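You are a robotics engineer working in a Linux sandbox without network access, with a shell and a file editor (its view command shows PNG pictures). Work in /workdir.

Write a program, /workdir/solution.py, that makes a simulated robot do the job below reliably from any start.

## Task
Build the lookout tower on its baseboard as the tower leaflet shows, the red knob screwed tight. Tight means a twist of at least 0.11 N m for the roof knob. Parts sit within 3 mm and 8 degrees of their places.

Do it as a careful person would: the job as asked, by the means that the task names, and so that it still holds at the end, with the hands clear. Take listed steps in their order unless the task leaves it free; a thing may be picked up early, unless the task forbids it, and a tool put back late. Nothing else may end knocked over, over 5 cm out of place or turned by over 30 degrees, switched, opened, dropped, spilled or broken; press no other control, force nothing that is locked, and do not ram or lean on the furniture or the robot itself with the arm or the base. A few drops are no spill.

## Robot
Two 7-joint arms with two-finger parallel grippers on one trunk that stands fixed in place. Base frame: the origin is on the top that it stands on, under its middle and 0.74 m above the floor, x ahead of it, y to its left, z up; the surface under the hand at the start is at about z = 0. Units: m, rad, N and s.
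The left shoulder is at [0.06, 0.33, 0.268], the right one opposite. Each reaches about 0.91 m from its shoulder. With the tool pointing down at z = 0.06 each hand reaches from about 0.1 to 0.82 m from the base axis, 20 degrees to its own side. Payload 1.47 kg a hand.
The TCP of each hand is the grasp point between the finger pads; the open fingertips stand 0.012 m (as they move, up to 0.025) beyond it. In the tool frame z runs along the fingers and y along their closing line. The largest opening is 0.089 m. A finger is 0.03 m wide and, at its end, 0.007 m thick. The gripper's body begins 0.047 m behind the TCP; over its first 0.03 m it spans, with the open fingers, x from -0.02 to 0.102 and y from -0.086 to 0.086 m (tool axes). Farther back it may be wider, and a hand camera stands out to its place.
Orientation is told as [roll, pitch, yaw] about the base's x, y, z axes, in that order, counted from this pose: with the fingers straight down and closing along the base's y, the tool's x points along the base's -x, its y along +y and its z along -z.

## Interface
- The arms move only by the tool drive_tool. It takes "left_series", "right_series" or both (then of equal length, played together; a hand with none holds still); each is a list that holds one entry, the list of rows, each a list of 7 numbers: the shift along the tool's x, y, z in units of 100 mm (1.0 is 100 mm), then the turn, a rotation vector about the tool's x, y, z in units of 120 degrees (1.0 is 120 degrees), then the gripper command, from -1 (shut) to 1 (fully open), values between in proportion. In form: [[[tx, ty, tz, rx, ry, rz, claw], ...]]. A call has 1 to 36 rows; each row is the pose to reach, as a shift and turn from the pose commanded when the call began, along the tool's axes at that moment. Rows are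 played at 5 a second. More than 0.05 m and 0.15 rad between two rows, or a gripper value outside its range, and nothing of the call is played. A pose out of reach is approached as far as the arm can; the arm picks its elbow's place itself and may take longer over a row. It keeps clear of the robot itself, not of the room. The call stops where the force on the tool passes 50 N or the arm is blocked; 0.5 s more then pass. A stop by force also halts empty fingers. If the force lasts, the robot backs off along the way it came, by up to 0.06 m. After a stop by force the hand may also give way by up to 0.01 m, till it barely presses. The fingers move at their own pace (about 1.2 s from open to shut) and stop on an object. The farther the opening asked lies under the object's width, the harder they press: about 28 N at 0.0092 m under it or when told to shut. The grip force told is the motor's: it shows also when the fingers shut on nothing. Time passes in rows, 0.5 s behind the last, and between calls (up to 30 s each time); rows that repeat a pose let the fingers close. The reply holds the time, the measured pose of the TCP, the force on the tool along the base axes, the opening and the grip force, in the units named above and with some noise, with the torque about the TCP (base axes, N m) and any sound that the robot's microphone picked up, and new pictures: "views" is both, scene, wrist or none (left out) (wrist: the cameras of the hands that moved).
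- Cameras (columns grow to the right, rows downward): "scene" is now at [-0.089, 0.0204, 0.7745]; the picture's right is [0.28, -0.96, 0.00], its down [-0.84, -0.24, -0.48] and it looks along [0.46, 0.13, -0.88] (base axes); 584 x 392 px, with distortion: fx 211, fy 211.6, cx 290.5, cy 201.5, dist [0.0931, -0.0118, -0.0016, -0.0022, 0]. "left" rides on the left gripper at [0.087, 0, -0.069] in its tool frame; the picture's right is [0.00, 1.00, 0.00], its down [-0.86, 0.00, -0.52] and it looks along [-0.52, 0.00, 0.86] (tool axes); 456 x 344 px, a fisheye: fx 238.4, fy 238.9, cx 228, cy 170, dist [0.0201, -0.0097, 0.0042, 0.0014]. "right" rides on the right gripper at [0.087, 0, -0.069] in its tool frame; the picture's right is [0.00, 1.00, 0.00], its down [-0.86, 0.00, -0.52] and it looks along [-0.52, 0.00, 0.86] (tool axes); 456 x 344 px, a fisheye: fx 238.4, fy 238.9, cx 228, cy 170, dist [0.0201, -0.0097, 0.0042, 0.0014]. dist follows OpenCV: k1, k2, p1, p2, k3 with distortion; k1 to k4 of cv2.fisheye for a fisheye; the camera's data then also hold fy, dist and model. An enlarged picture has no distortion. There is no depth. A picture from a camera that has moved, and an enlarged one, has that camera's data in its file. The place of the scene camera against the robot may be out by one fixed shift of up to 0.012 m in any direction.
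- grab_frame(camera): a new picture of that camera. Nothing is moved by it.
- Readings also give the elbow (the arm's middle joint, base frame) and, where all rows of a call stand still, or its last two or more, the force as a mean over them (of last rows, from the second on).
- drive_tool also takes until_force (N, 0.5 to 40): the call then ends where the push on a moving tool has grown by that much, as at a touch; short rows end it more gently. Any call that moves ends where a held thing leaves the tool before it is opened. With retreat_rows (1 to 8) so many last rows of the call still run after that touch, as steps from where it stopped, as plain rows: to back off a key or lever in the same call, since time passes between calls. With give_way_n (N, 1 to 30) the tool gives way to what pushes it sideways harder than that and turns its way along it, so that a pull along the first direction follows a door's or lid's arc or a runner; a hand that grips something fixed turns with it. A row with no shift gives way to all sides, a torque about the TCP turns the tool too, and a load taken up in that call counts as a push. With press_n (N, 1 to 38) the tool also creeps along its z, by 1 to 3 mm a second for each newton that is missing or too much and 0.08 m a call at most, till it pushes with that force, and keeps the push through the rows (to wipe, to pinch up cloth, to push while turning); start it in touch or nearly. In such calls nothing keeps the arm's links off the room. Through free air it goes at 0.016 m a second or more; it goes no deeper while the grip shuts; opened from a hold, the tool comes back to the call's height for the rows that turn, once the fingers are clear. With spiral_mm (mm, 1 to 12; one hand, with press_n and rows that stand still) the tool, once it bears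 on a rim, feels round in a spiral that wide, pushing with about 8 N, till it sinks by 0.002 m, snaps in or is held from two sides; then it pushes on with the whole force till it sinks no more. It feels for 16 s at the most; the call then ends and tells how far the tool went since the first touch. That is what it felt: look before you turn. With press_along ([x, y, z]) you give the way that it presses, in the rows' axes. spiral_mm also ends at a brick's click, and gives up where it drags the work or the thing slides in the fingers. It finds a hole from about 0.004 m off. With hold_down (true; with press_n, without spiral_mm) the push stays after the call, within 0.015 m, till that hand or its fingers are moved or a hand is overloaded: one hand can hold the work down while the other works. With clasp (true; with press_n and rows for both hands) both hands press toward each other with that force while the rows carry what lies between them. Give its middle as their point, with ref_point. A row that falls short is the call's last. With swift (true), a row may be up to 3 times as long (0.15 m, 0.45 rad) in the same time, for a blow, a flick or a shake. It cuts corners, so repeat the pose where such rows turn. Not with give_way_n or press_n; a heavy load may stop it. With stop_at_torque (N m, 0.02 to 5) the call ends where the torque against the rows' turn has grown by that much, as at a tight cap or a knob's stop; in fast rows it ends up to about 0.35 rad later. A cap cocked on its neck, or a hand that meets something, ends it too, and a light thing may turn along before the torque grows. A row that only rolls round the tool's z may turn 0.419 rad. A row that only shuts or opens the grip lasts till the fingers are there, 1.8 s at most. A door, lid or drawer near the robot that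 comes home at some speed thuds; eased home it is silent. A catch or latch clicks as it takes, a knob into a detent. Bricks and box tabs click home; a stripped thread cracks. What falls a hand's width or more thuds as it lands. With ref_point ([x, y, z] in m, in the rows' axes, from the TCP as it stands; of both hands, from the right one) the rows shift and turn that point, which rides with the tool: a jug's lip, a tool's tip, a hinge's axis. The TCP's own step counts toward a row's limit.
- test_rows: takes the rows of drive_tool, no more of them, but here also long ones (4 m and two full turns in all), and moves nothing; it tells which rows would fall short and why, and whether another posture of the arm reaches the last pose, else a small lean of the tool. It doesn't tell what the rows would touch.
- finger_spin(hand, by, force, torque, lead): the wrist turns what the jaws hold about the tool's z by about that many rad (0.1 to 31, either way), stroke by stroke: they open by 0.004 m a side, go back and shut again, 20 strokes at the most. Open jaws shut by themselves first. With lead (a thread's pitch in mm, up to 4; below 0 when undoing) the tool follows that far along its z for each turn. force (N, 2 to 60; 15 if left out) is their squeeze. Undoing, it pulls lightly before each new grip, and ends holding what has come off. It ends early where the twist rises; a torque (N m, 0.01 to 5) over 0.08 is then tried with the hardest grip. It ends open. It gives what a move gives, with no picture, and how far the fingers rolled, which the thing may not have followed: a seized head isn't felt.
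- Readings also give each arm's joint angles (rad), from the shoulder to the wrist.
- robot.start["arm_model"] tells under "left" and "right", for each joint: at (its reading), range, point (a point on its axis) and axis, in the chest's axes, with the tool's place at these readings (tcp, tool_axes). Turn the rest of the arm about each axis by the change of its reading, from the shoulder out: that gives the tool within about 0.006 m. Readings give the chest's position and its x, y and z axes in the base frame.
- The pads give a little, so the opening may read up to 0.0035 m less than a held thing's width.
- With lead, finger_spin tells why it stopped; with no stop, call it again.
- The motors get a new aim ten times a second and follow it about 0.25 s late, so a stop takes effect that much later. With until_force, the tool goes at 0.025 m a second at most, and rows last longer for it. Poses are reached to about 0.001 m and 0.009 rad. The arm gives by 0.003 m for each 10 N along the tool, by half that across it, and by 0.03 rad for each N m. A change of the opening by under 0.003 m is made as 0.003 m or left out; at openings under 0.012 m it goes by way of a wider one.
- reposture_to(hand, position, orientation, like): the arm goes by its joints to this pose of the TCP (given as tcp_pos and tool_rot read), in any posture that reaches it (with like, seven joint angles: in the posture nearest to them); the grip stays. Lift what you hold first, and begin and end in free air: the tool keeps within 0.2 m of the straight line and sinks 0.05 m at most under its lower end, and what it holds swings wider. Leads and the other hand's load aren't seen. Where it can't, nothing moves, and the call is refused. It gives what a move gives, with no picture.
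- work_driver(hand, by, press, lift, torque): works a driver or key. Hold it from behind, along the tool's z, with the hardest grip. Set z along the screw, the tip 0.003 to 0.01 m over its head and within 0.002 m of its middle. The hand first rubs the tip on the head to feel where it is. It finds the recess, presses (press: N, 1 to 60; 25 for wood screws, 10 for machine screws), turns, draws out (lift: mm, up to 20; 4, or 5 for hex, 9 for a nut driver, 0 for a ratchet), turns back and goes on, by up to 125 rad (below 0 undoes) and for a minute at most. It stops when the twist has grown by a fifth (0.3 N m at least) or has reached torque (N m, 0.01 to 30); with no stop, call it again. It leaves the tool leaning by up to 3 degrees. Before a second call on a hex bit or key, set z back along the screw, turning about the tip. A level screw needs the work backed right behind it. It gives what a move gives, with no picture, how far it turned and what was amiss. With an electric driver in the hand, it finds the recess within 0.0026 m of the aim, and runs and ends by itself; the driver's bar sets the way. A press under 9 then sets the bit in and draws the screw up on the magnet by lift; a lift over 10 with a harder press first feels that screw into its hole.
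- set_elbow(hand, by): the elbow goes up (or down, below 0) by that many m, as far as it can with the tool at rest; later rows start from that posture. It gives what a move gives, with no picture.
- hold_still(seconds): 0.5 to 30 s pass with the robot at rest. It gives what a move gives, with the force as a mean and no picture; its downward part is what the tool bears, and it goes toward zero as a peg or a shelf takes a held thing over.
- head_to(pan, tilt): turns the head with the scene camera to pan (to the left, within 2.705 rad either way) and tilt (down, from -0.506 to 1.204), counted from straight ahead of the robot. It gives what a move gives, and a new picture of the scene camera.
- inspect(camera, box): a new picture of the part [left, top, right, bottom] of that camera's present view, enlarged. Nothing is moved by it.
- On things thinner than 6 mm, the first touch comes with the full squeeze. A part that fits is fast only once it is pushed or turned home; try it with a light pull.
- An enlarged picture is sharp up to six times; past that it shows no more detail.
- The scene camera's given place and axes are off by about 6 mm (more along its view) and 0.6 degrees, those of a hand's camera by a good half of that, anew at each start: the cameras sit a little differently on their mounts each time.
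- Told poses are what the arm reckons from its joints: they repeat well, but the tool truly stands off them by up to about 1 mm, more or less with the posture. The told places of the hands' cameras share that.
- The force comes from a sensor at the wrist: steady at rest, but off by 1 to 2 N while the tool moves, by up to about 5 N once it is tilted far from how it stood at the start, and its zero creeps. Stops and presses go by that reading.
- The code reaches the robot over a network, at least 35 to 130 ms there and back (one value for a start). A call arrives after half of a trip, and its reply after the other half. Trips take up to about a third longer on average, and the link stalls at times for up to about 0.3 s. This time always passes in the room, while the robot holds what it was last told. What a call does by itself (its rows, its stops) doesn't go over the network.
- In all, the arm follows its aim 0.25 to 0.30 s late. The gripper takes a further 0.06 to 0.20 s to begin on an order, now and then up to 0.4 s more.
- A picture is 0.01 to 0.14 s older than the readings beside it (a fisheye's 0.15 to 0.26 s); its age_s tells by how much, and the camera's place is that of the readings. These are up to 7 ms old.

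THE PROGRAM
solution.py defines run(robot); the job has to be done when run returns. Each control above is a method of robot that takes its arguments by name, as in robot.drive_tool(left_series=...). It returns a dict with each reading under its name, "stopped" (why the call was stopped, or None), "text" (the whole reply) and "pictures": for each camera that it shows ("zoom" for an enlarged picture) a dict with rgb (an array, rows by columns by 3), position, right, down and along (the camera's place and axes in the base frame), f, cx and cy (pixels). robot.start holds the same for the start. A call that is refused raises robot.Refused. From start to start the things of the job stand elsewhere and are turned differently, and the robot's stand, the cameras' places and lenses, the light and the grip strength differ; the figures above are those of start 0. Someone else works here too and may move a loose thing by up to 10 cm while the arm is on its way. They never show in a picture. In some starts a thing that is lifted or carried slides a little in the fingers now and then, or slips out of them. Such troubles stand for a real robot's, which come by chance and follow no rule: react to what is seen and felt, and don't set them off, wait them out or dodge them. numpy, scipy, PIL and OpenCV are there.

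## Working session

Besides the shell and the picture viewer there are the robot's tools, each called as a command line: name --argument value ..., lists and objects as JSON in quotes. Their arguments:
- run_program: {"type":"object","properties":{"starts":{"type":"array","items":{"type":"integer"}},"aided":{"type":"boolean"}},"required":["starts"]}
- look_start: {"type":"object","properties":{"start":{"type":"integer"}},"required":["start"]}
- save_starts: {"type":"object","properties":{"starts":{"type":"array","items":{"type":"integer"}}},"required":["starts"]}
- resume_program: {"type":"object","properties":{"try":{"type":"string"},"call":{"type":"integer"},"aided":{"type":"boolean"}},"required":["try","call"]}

Start 0 reads:
t: 0.0
left_tcp_pos: [0.1124, 0.6191, 0.2589]
left_tool_rot: [0.0, 0.002, -0.002]
left_wrist_force: [0.0, 0.0, 0.0]
left_ft_torque: [0.0, 0.0, 0.0]
left_width: 0.0887
left_gripper_force: 0.0
left_joint angles: [-1.354, -0.637, -0.028, 2.513, -0.019, 1.267, 1.768]
left_elbow: [0.0301, 0.201, 0.5351]
right_tcp_pos: [0.388, -0.0532, 0.285]
right_tool_rot: [0.0, 0.0, 0.0]
right_wrist_force: [0.0, 0.0, 0.0]
right_ft_torque: [0.0, 0.0, 0.0]
right_width: 0.0887
right_gripper_force: 0.0
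right_joint angles: [0.639, -0.166, 0.058, 2.056, 0.01, 1.251, -2.449]
right_elbow: [0.061, -0.3259, 0.566]
chest position: [0.0001, -0.0002, 0.268]
chest axes: [[1.0, -0.0002, 0.0], [0.0002, 1.0, 0.0], [0.0, 0.0, 1.0]]
head pan, tilt: [0.279, 1.068]
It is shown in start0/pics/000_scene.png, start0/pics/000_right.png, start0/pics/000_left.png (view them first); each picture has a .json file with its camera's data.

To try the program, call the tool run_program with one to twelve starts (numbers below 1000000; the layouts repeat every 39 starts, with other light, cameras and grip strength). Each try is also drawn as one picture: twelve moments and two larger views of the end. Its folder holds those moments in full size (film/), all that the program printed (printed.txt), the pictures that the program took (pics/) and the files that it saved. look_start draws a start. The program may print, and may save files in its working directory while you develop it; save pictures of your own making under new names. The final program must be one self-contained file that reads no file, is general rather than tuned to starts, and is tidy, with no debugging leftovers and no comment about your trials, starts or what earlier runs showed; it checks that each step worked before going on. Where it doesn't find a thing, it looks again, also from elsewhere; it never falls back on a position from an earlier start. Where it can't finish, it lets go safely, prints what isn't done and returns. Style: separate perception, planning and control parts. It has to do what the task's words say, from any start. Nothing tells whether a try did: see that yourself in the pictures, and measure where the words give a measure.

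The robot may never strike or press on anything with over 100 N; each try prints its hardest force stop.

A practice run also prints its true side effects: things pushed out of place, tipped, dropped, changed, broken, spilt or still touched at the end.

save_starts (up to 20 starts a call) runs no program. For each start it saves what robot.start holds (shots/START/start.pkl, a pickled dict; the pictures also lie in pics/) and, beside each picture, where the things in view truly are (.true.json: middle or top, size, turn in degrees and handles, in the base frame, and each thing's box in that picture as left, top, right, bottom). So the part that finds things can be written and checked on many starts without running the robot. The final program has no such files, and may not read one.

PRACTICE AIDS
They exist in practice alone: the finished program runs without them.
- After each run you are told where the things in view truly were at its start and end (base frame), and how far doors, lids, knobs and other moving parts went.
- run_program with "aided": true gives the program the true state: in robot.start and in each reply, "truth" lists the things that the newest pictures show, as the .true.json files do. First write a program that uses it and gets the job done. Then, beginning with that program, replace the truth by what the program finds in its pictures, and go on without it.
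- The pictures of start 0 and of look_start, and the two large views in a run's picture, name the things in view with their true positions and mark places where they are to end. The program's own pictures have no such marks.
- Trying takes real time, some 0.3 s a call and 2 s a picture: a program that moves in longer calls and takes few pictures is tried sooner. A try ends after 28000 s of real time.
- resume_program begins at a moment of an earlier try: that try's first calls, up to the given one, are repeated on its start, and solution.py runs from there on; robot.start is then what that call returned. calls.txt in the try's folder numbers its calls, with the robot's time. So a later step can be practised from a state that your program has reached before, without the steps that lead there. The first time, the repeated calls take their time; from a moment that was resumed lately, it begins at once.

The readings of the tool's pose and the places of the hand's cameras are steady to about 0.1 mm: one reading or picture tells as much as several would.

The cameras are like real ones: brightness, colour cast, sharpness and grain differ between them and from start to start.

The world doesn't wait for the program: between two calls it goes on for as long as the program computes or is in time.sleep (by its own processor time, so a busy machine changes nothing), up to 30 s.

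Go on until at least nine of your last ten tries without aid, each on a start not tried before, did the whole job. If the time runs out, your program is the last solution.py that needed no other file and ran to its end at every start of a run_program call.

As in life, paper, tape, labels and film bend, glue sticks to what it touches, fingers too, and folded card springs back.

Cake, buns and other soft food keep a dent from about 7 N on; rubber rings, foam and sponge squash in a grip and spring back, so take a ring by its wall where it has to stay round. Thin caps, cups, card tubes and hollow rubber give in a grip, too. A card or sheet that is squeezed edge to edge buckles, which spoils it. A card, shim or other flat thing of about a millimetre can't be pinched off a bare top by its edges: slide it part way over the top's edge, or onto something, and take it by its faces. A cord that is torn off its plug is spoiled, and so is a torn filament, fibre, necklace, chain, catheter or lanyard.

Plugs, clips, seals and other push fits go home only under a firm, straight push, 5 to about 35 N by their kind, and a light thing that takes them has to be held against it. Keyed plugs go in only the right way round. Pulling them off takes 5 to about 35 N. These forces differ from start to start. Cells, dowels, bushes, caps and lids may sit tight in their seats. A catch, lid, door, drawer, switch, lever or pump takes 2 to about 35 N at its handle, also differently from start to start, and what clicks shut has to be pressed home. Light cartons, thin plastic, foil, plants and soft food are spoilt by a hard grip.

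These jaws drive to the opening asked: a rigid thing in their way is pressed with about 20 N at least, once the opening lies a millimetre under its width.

```bash
cd /workdir; ls -laR . | head -50; cat start0/pics/*.json; nproc; python3 -V; pip list 2>/dev/null
```

```text
.:
total 16
drwxr-xr-x  4 agent agent 4096 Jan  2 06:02 .
drwxr-xr-x 22 root  root  4096 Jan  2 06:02 ..
drwxr-xr-x  2 agent agent 4096 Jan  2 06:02 pics
drwxr-xr-x  3 agent agent 4096 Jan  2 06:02 start0

./pics:
total 8
drwxr-xr-x 2 agent agent 4096 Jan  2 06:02 .
drwxr-xr-x 4 agent agent 4096 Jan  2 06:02 ..

./start0:
total 12
drwxr-xr-x 3 agent agent 4096 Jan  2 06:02 .
drwxr-xr-x 4 agent agent 4096 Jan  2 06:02 ..
drwxr-xr-x 2 agent agent 4096 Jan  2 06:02 pics

./start0/pics:
total 820
drwxr-xr-x 2 agent agent   4096 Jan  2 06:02 .
drwxr-xr-x 3 agent agent   4096 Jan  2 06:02 ..
-rw-r--r-- 1 agent agent    272 Jan  1  1970 000_left.json
-rw-r--r-- 1 agent agent 217640 Jan  1  1970 000_left.png
-rw-r--r-- 1 agent agent    272 Jan  1  1970 000_right.json
-rw-r--r-- 1 agent agent 238525 Jan  1  1970 000_right.png
-rw-r--r-- 1 agent agent    278 Jan  1  1970 000_scene.json
-rw-r--r-- 1 agent agent 354537 Jan  1  1970 000_scene.png
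{"position": [0.0268, 0.6195, 0.3283], "right": [0.0001, 1.0, -0.0006], "down": [0.8556, 0.0003, 0.5175], "along": [0.5175, -0.0005, -0.8556], "f": 238.4, "cx": 228.0, "cy": 170.0, "fy": 238.9, "dist": [0.0201, -0.0097, 0.0042, 0.0014], "model": "fisheye", "age_s": 0.218}{"position": [0.3019, -0.0527, 0.3528], "right": [-0.0003, 1.0, 0.0011], "down": [0.8551, -0.0003, 0.5186], "along": [0.5186, 0.001, -0.8551], "f": 238.4, "cx": 228.0, "cy": 170.0, "fy": 238.9, "dist": [0.0201, -0.0097, 0.0042, 0.0014], "model": "fisheye", "age_s": 0.187}{"position": [-0.089, 0.0204, 0.7745], "right": [0.2757, -0.9612, 0.0], "down": [-0.8426, -0.2417, -0.4814], "along": [0.4627, 0.1327, -0.8765], "f": 211.0, "cx": 290.5, "cy": 201.5, "fy": 211.6, "dist": [0.0931, -0.0118, -0.0016, -0.0022, 0], "model": "radial", "age_s": 0.042}2
Python 3.13.15
```

View /workdir/start0/pics/000_scene.png

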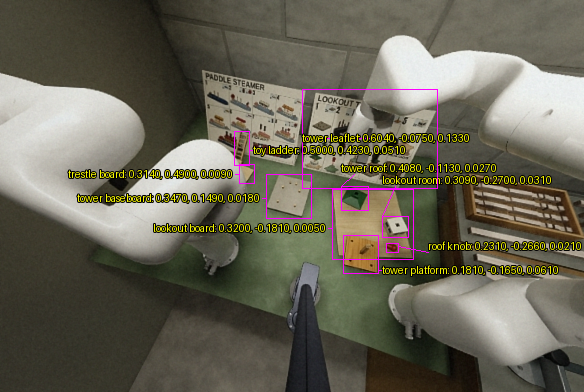

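View /workdir/start0/pics/000_right.png

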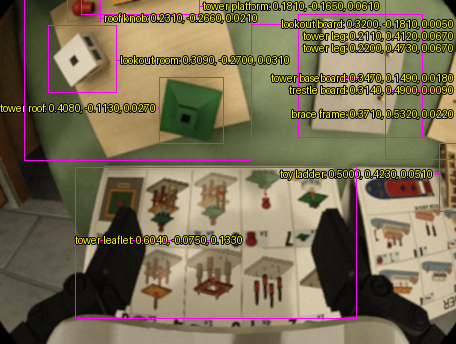

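View /workdir/start0/pics/000_left.png

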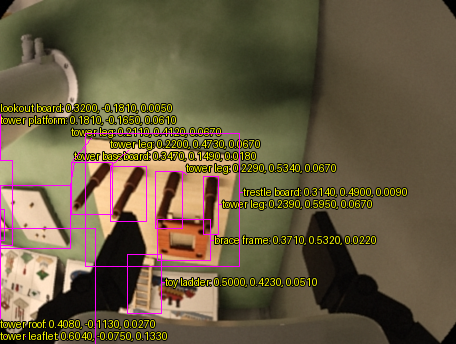

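save_starts --starts '[0,1,2,3,4,5,6,7,8,9,10,11,12,13,14,15,16,17,18,19]'

```text
shots/0: start.pkl, pics/000_scene.true.json, pics/000_right.true.json, pics/000_left.true.json
shots/1: start.pkl, pics/000_scene.true.json, pics/000_right.true.json, pics/000_left.true.json
shots/2: start.pkl, pics/000_scene.true.json, pics/000_right.true.json, pics/000_left.true.json
shots/3: start.pkl, pics/000_scene.true.json, pics/000_right.true.json, pics/000_left.true.json
shots/4: start.pkl, pics/000_scene.true.json, pics/000_right.true.json, pics/000_left.true.json
shots/5: start.pkl, pics/000_scene.true.json, pics/000_right.true.json, pics/000_left.true.json
shots/6: start.pkl, pics/000_scene.true.json, pics/000_right.true.json, pics/000_left.true.json
shots/7: start.pkl, pics/000_scene.true.json, pics/000_right.true.json, pics/000_left.true.json
shots/8: start.pkl, pics/000_scene.true.json, pics/000_right.true.json, pics/000_left.true.json
shots/9: start.pkl, pics/000_scene.true.json, pics/000_right.true.json, pics/000_left.true.json
shots/10: start.pkl, pics/000_scene.true.json, pics/000_right.true.json, pics/000_left.true.json
shots/11: start.pkl, pics/000_scene.true.json, pics/000_right.true.json, pics/000_left.true.json
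shots/12: start.pkl, pics/000_scene.true.json, pics/000_right.true.json, pics/000_left.true.json
shots/13: start.pkl, pics/000_scene.true.json, pics/000_right.true.json, pics/000_left.true.json
shots/14: start.pkl, pics/000_scene.true.json, pics/000_right.true.json, pics/000_left.true.json
shots/15: start.pkl, pics/000_scene.true.json, pics/000_right.true.json, pics/000_left.true.json
shots/16: start.pkl, pics/000_scene.true.json, pics/000_right.true.json, pics/000_left.true.json
shots/17: start.pkl, pics/000_scene.true.json, pics/000_right.true.json, pics/000_left.true.json
shots/18: start.pkl, pics/000_scene.true.json, pics/000_right.true.json, pics/000_left.true.json
shots/19: start.pkl, pics/000_scene.true.json, pics/000_right.true.json, pics/000_left.true.json
```

```bash
cd /workdir; ls -R shots | head -30; ls pics | head; python3 -c "
import numpy, scipy, cv2, PIL
print(numpy.__version__, scipy.__version__, cv2.__version__, PIL.__version__)"; which gcc g++ cc; free -g
```

```text
shots:
0
1
10
11
12
13
14
15
16
17
18
19
2
3
4
5
6
7
8
9

shots/0:
pics
start.pkl

shots/0/pics:
000_left.json
000_left.png
000_left.true.json
2.3.5 1.16.1 4.12.0 12.3.0
               total        used        free      shared  buff/cache   available
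Mem:               3           0           3           0           0           3
Swap:              0           0           0which: no gcc in (/usr/local/sbin:/usr/local/bin:/usr/sbin:/usr/bin:/sbin:/bin)
which: no g++ in (/usr/local/sbin:/usr/local/bin:/usr/sbin:/usr/bin:/sbin:/bin)
which: no cc in (/usr/local/sbin:/usr/local/bin:/usr/sbin:/usr/bin:/sbin:/bin)
```

```bash
cd /workdir; for c in scene left right; do cat shots/0/pics/000_$c.true.json; echo; done; python3 -c "
import pickle
d=pickle.load(open('shots/0/start.pkl','rb'))
for k,v in d.items():
    if k=='pictures':
        for c,p in v.items(): print(c,{a:(b if a!='rgb' else b.shape) for a,b in p.items()})
    else: print(k,':',v)
"
```

```text
{"time_s": 0.0, "things": [{"name": "tower baseboard", "centre": [0.347, 0.149, 0.018], "size": [0.15, 0.17, 0.035], "yaw": 90.0, "tilt": 0, "foot_top_z": [0.0, 0.035], "box": [266, 174, 311, 218]}, {"name": "tower leg", "centre": [0.239, 0.595, 0.067], "size": [0.02, 0.02, 0.115], "yaw": -99.0, "tilt": 0, "foot_top_z": [0.009, 0.124]}, {"name": "tower leg", "centre": [0.229, 0.534, 0.067], "size": [0.02, 0.02, 0.115], "yaw": -99.0, "tilt": 0, "foot_top_z": [0.009, 0.124]}, {"name": "tower leg", "centre": [0.22, 0.473, 0.067], "size": [0.02, 0.02, 0.115], "yaw": -99.0, "tilt": 0, "foot_top_z": [0.009, 0.124]}, {"name": "tower leg", "centre": [0.211, 0.412, 0.067], "size": [0.02, 0.02, 0.115], "yaw": -99.0, "tilt": 0, "foot_top_z": [0.009, 0.124]}, {"name": "brace frame", "centre": [0.371, 0.532, 0.022], "size": [0.098, 0.098, 0.01], "yaw": -99.0, "tilt": 0, "foot_top_z": [0.017, 0.027]}, {"name": "tower platform", "centre": [0.181, -0.165, 0.061], "size": [0.11, 0.11, 0.104], "yaw": -178.0, "tilt": 0, "foot_top_z": [0.009, 0.113], "box": [343, 235, 378, 273]}, {"name":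 "lookout room", "centre": [0.309, -0.27, 0.031], "size": [0.056, 0.056, 0.044], "yaw": 26.0, "tilt": 0, "foot_top_z": [0.009, 0.053], "box": [382, 216, 408, 237]}, {"name": "tower roof", "centre": [0.408, -0.113, 0.027], "size": [0.084, 0.084, 0.036], "yaw": -15.0, "tilt": 0, "foot_top_z": [0.009, 0.045], "box": [341, 186, 368, 210]}, {"name": "toy ladder", "centre": [0.5, 0.423, 0.051], "size": [0.05, 0.018, 0.135], "yaw": -98.0, "tilt": 49, "foot_top_z": [0.0, 0.102], "box": [234, 131, 249, 165]}, {"name": "roof knob", "centre": [0.231, -0.266, 0.021], "size": [0.026, 0.026, 0.033], "yaw": 78.0, "tilt": 81, "foot_top_z": [0.006, 0.037], "box": [386, 243, 398, 252]}, {"name": "tower leaflet", "centre": [0.604, -0.075, 0.133], "size": [0.42, 0.193, 0.265], "yaw": -90.0, "tilt": 0, "foot_top_z": [0.0, 0.265], "box": [302, 89, 437, 188]}, {"name": "lookout board", "centre": [0.32, -0.181, 0.005], "size": [0.26, 0.28, 0.009], "yaw": -76.0, "tilt": 0, "foot_top_z": [0.0, 0.009], "box": [332, 189, 413, 259]}, {"name": "trestle board", "centre": [0.314, 0.49, 0.009], "size": [0.26, 0.28, 0.017], "yaw": -99.0, "tilt": 0, "foot_top_z": [0.0, 0.017], "box": [239, 164, 254, 183]}]}
{"time_s": 0.0, "things": [{"name": "tower baseboard", "centre": [0.347, 0.149, 0.018], "size": [0.15, 0.17, 0.035], "yaw": 90.0, "tilt": 0, "foot_top_z": [0.0, 0.035], "box": [0, 185, 70, 248]}, {"name": "tower leg", "centre": [0.239, 0.595, 0.067], "size": [0.02, 0.02, 0.115], "yaw": -99.0, "tilt": 0, "foot_top_z": [0.009, 0.124], "box": [203, 176, 218, 234]}, {"name": "tower leg", "centre": [0.229, 0.534, 0.067], "size": [0.02, 0.02, 0.115], "yaw": -99.0, "tilt": 0, "foot_top_z": [0.009, 0.124], "box": [155, 171, 182, 228]}, {"name": "tower leg", "centre": [0.22, 0.473, 0.067], "size": [0.02, 0.02,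 0.115], "yaw": -99.0, "tilt": 0, "foot_top_z": [0.009, 0.124], "box": [110, 166, 146, 221]}, {"name": "tower leg", "centre": [0.211, 0.412, 0.067], "size": [0.02, 0.02, 0.115], "yaw": -99.0, "tilt": 0, "foot_top_z": [0.009, 0.124], "box": [71, 162, 112, 214]}, {"name": "brace frame", "centre": [0.371, 0.532, 0.022], "size": [0.098, 0.098, 0.01], "yaw": -99.0, "tilt": 0, "foot_top_z": [0.017, 0.027], "box": [157, 219, 210, 260]}, {"name": "tower platform", "centre": [0.181, -0.165, 0.061], "size": [0.11, 0.11, 0.104], "yaw": -178.0, "tilt": 0, "foot_top_z": [0.009, 0.113], "box": [-49, 161, -35, 179]}, {"name": "lookout room", "centre": [0.309, -0.27, 0.031], "size": [0.056, 0.056, 0.044], "yaw": 26.0, "tilt": 0, "foot_top_z": [0.009, 0.053]}, {"name": "tower roof", "centre": [0.408, -0.113, 0.027], "size": [0.084, 0.084, 0.036], "yaw": -15.0, "tilt": 0, "foot_top_z": [0.009, 0.045], "box": [-23, 209, 4, 240]}, {"name": "toy ladder", "centre": [0.5, 0.423, 0.051], "size": [0.05, 0.018, 0.135], "yaw": -98.0, "tilt": 49, "foot_top_z": [0.0, 0.102], "box": [127, 254, 161, 313]}, {"name": "roof knob", "centre": [0.231, -0.266, 0.021], "size": [0.026, 0.026, 0.033], "yaw": 78.0, "tilt": 81, "foot_top_z": [0.006, 0.037]}, {"name": "tower leaflet", "centre": [0.604, -0.075, 0.133], "size": [0.42, 0.193, 0.265], "yaw": -90.0, "tilt": 0, "foot_top_z": [0.0, 0.265], "box": [-45, 228, 95, 374]}, {"name": "lookout board", "centre": [0.32, -0.181, 0.005], "size": [0.26, 0.28, 0.009], "yaw": -76.0, "tilt": 0, "foot_top_z": [0.0, 0.009], "box": [-47, 160, 12, 245]}, {"name": "trestle board", "centre": [0.314, 0.49, 0.009], "size": [0.26, 0.28, 0.017], "yaw": -99.0, "tilt": 0, "foot_top_z": [0.0, 0.017], "box": [85, 133, 239, 266]}]}
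{"time_s": 0.0, "things": [{"name": "tower baseboard", "centre": [0.347, 0.149, 0.018], "size": [0.15, 0.17, 0.035], "yaw": 90.0, "tilt": 0, "foot_top_z": [0.0, 0.035], "box": [298, 14, 422, 137]}, {"name": "tower leg", "centre": [0.239, 0.595, 0.067], "size": [0.02, 0.02, 0.115], "yaw": -99.0, "tilt": 0, "foot_top_z": [0.009, 0.124]}, {"name": "tower leg", "centre": [0.229, 0.534, 0.067], "size": [0.02, 0.02, 0.115], "yaw": -99.0, "tilt": 0, "foot_top_z": [0.009, 0.124]}, {"name": "tower leg", "centre": [0.22, 0.473, 0.067], "size": [0.02, 0.02, 0.115], "yaw": -99.0, "tilt": 0, "foot_top_z": [0.009, 0.124], "box": [480, 41, 489, 56]}, {"name": "tower leg", "centre": [0.211, 0.412, 0.067], "size": [0.02, 0.02, 0.115], "yaw": -99.0, "tilt": 0, "foot_top_z": [0.009, 0.124], "box": [463, 23, 488, 51]}, {"name": "brace frame", "centre": [0.371, 0.532, 0.022], "size": [0.098, 0.098, 0.01], "yaw": -99.0, "tilt": 0, "foot_top_z": [0.017, 0.027], "box": [462, 86, 504, 146]}, {"name": "tower platform", "centre": [0.181, -0.165, 0.061], "size": [0.11, 0.11, 0.104], "yaw": -178.0, "tilt": 0, "foot_top_z": [0.009, 0.113], "box": [81, -81, 199, 14]}, {"name": "lookout room", "centre": [0.309, -0.27, 0.031], "size": [0.056, 0.056, 0.044], "yaw": 26.0, "tilt": 0, "foot_top_z": [0.009, 0.053], "box": [48, 25, 116, 92]}, {"name": "tower roof", "centre": [0.408, -0.113, 0.027], "size": [0.084, 0.084, 0.036], "yaw": -15.0, "tilt": 0, "foot_top_z": [0.009, 0.045], "box": [159, 77, 223, 143]}, {"name": "toy ladder", "centre": [0.5, 0.423, 0.051], "size": [0.05, 0.018, 0.135], "yaw": -98.0, "tilt": 49, "foot_top_z": [0.0, 0.102], "box": [439, 143, 458, 211]}, {"name": "roof knob", "centre": [0.231, -0.266, 0.021], "size": [0.026, 0.026, 0.033], "yaw": 78.0, "tilt": 81, "foot_top_z": [0.006, 0.037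], "box": [67, -7, 100, 21]}, {"name": "tower leaflet", "centre": [0.604, -0.075, 0.133], "size": [0.42, 0.193, 0.265], "yaw": -90.0, "tilt": 0, "foot_top_z": [0.0, 0.265], "box": [75, 167, 356, 318]}, {"name": "lookout board", "centre": [0.32, -0.181, 0.005], "size": [0.26, 0.28, 0.009], "yaw": -76.0, "tilt": 0, "foot_top_z": [0.0, 0.009], "box": [24, -60, 251, 160]}, {"name": "trestle board", "centre": [0.314, 0.49, 0.009], "size": [0.26, 0.28, 0.017], "yaw": -99.0, "tilt": 0, "foot_top_z": [0.0, 0.017], "box": [385, -31, 504, 159]}]}
stopped : None
text : t: 0.0
left_tcp_pos: [0.1124, 0.6191, 0.2589]
left_tool_rot: [0.0, 0.002, -0.002]
left_wrist_force: [0.0, 0.0, 0.0]
left_ft_torque: [0.0, 0.0, 0.0]
left_width: 0.0887
left_gripper_force: 0.0
left_joint angles: [-1.354, -0.637, -0.028, 2.513, -0.019, 1.267, 1.768]
left_elbow: [0.0301, 0.201, 0.5351]
right_tcp_pos: [0.388, -0.0532, 0.285]
right_tool_rot: [0.0, 0.0, 0.0]
right_wrist_force: [0.0, 0.0, 0.0]
right_ft_torque: [0.0, 0.0, 0.0]
right_width: 0.0887
right_gripper_force: 0.0
right_joint angles: [0.639, -0.166, 0.058, 2.056, 0.01, 1.251, -2.449]
right_elbow: [0.061, -0.3259, 0.566]
chest position: [0.0001, -0.0002, 0.268]
chest axes: [[1.0, -0.0002, 0.0], [0.0002, 1.0, 0.0], [0.0, 0.0, 1.0]]
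head pan, tilt: [0.279, 1.068]
t : 0.0
left_tcp_pos : [0.1124, 0.6191, 0.2589]
left_tool_rot : [0.0, 0.002, -0.002]
left_wrist_force : [0.0, 0.0, 0.0]
left_ft_torque : [0.0, 0.0, 0.0]
left_width : 0.0887
left_gripper_force : 0.0
left_joint angles : [-1.354, -0.637, -0.028, 2.513, -0.019, 1.267, 1.768]
left_elbow : [0.0301, 0.201, 0.5351]
right_tcp_pos : [0.388, -0.0532, 0.285]
right_tool_rot : [0.0, 0.0, 0.0]
right_wrist_force : [0.0, 0.0, 0.0]
right_ft_torque : [0.0, 0.0, 0.0]
right_width : 0.0887
right_gripper_force : 0.0
right_joint angles : [0.639, -0.166, 0.058, 2.056, 0.01, 1.251, -2.449]
right_elbow : [0.061, -0.3259, 0.566]
chest position : [0.0001, -0.0002, 0.268]
chest axes : [[1.0, -0.0002, 0.0], [0.0002, 1.0, 0.0], [0.0, 0.0, 1.0]]
head pan, tilt : [0.279, 1.068]
scene {'position': array([-0.089 ,  0.0204,  0.7745]), 'right': array([ 0.2757, -0.9612,  0.    ]), 'down': array([-0.8426, -0.2417, -0.4814]), 'along': array([ 0.4627,  0.1327, -0.8765]), 'f': 211.0, 'cx': 290.5, 'cy': 201.5, 'fy': 211.6, 'dist': array([ 0.0931, -0.0118, -0.0016, -0.0022,  0.    ]), 'model': 'radial', 'age_s': 0.042, 'rgb': (392, 584, 3)}
right {'position': array([ 0.3019, -0.0527,  0.3528]), 'right': array([-3.0e-04,  1.0e+00,  1.1e-03]), 'down': array([ 8.551e-01, -3.000e-04,  5.186e-01]), 'along': array([ 0.5186,  0.001 , -0.8551]), 'f': 238.4, 'cx': 228.0, 'cy': 170.0, 'fy': 238.9, 'dist': array([ 0.0201, -0.0097,  0.0042,  0.0014]), 'model': 'fisheye', 'age_s': 0.187, 'rgb': (344, 456, 3)}
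left {'position': array([0.0268, 0.6195, 0.3283]), 'right': array([ 1.e-04,  1.e+00, -6.e-04]), 'down': array([8.556e-01, 3.000e-04, 5.175e-01]), 'along': array([ 5.175e-01, -5.000e-04, -8.556e-01]), 'f': 238.4, 'cx': 228.0, 'cy': 170.0, 'fy': 238.9, 'dist': array([ 0.0201, -0.0097,  0.0042,  0.0014]), 'model': 'fisheye', 'age_s': 0.218, 'rgb': (344, 456, 3)}
arm_model : {'left': {'at': [-1.35472, -0.63705, -0.0288, 2.51275, -0.01955, 1.26624, 1.76872], 'range': [[-3.05433, 3.05433], [-2.02458, 2.05949], [-3.05433, 3.05433], [-0.05236, 3.15905], [-3.05433, 3.05433], [-1.65806, 3.10669], [-3.05433, 3.05433]], 'point': [[0.06, 0.33, 0.0], [0.06, 0.33, 0.0], [0.0226, 0.1598, 0.2356], [0.0302, 0.2013, 0.2668], [0.0978, 0.5447, 0.2378], [0.0978, 0.5447, 0.2378], [0.1126, 0.6192, 0.1407]], 'axis': [[0.0, 0.0, -1.0], [-0.9768, 0.2144, 0.0], [0.1275, 0.5809, -0.8039], [-0.9813, 0.1917, -0.0171], [-0.1879, -0.9351, 0.3004], [-0.9803, 0.1975, 0.0015], [0.0016, 0.0003, 1.0]], 'slides': [False, False, False, False, False, False, False], 'tcp': [0.1124, 0.6191, -0.009], 'tool_axes': [[-1.0, 0.0009, 0.0016], [0.0009, 1.0, -0.0003], [-0.0016, -0.0003, -1.0]]}, 'right': {'at': [0.63931, -0.16581, 0.05707, 2.05547, 0.01065, 1.25123, -2.44922], 'range': [[-3.05433, 3.05433], [-2.02458, 2.05949], [-3.05433, 3.05433], [-0.05236, 3.15905], [-3.05433, 3.05433], [-1.65806, 3.10669], [-3.05433, 3.05433]], 'point': [[0.06, -0.33, 0.0], [0.06, -0.33, 0.0], [0.0212, -0.3589, 0.289], [0.0609, -0.3256, 0.2977], [0.3294, -0.1019, 0.2638], [0.3294, -0.1019, 0.2638], [0.3879, -0.0533, 0.1669]], 'axis': [[0.0, 0.0, 1.0], [-0.5967, 0.8025, 0.0], [-0.1325, -0.0985, 0.9863], [-0.6408, 0.7676, -0.0094], [0.7308, 0.6062, -0.3137], [-0.6383, 0.7698, 0.0007], [-0.0001, 0.0009, -1.0]], 'slides': [False, False,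 False, False, False, False, False], 'tcp': [0.3879, -0.0532, 0.0171], 'tool_axes': [[-1.0, 0.0002, 0.0001], [0.0002, 1.0, 0.0009], [-0.0001, 0.0009, -1.0]]}}
```

save_starts --starts '[20,21,22,23,24,25,26,27,28,29,30,31,32,33,34,35,36,37,38]'

```text
shots/20: start.pkl, pics/000_scene.true.json, pics/000_right.true.json, pics/000_left.true.json
shots/21: start.pkl, pics/000_scene.true.json, pics/000_right.true.json, pics/000_left.true.json
shots/22: start.pkl, pics/000_scene.true.json, pics/000_right.true.json, pics/000_left.true.json
shots/23: start.pkl, pics/000_scene.true.json, pics/000_right.true.json, pics/000_left.true.json
shots/24: start.pkl, pics/000_scene.true.json, pics/000_right.true.json, pics/000_left.true.json
shots/25: start.pkl, pics/000_scene.true.json, pics/000_right.true.json, pics/000_left.true.json
shots/26: start.pkl, pics/000_scene.true.json, pics/000_right.true.json, pics/000_left.true.json
shots/27: start.pkl, pics/000_scene.true.json, pics/000_right.true.json, pics/000_left.true.json
shots/28: start.pkl, pics/000_scene.true.json, pics/000_right.true.json, pics/000_left.true.json
shots/29: start.pkl, pics/000_scene.true.json, pics/000_right.true.json, pics/000_left.true.json
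shots/30: start.pkl, pics/000_scene.true.json, pics/000_right.true.json, pics/000_left.true.json
shots/31: start.pkl, pics/000_scene.true.json, pics/000_right.true.json, pics/000_left.true.json
shots/32: start.pkl, pics/000_scene.true.json, pics/000_right.true.json, pics/000_left.true.json
shots/33: start.pkl, pics/000_scene.true.json, pics/000_right.true.json, pics/000_left.true.json
shots/34: start.pkl, pics/000_scene.true.json, pics/000_right.true.json, pics/000_left.true.json
shots/35: start.pkl, pics/000_scene.true.json, pics/000_right.true.json, pics/000_left.true.json
shots/36: start.pkl, pics/000_scene.true.json, pics/000_right.true.json, pics/000_left.true.json
shots/37: start.pkl, pics/000_scene.true.json, pics/000_right.true.json, pics/000_left.true.json
shots/38: start.pkl, pics/000_scene.true.json, pics/000_right.true.json, pics/000_left.true.json
```

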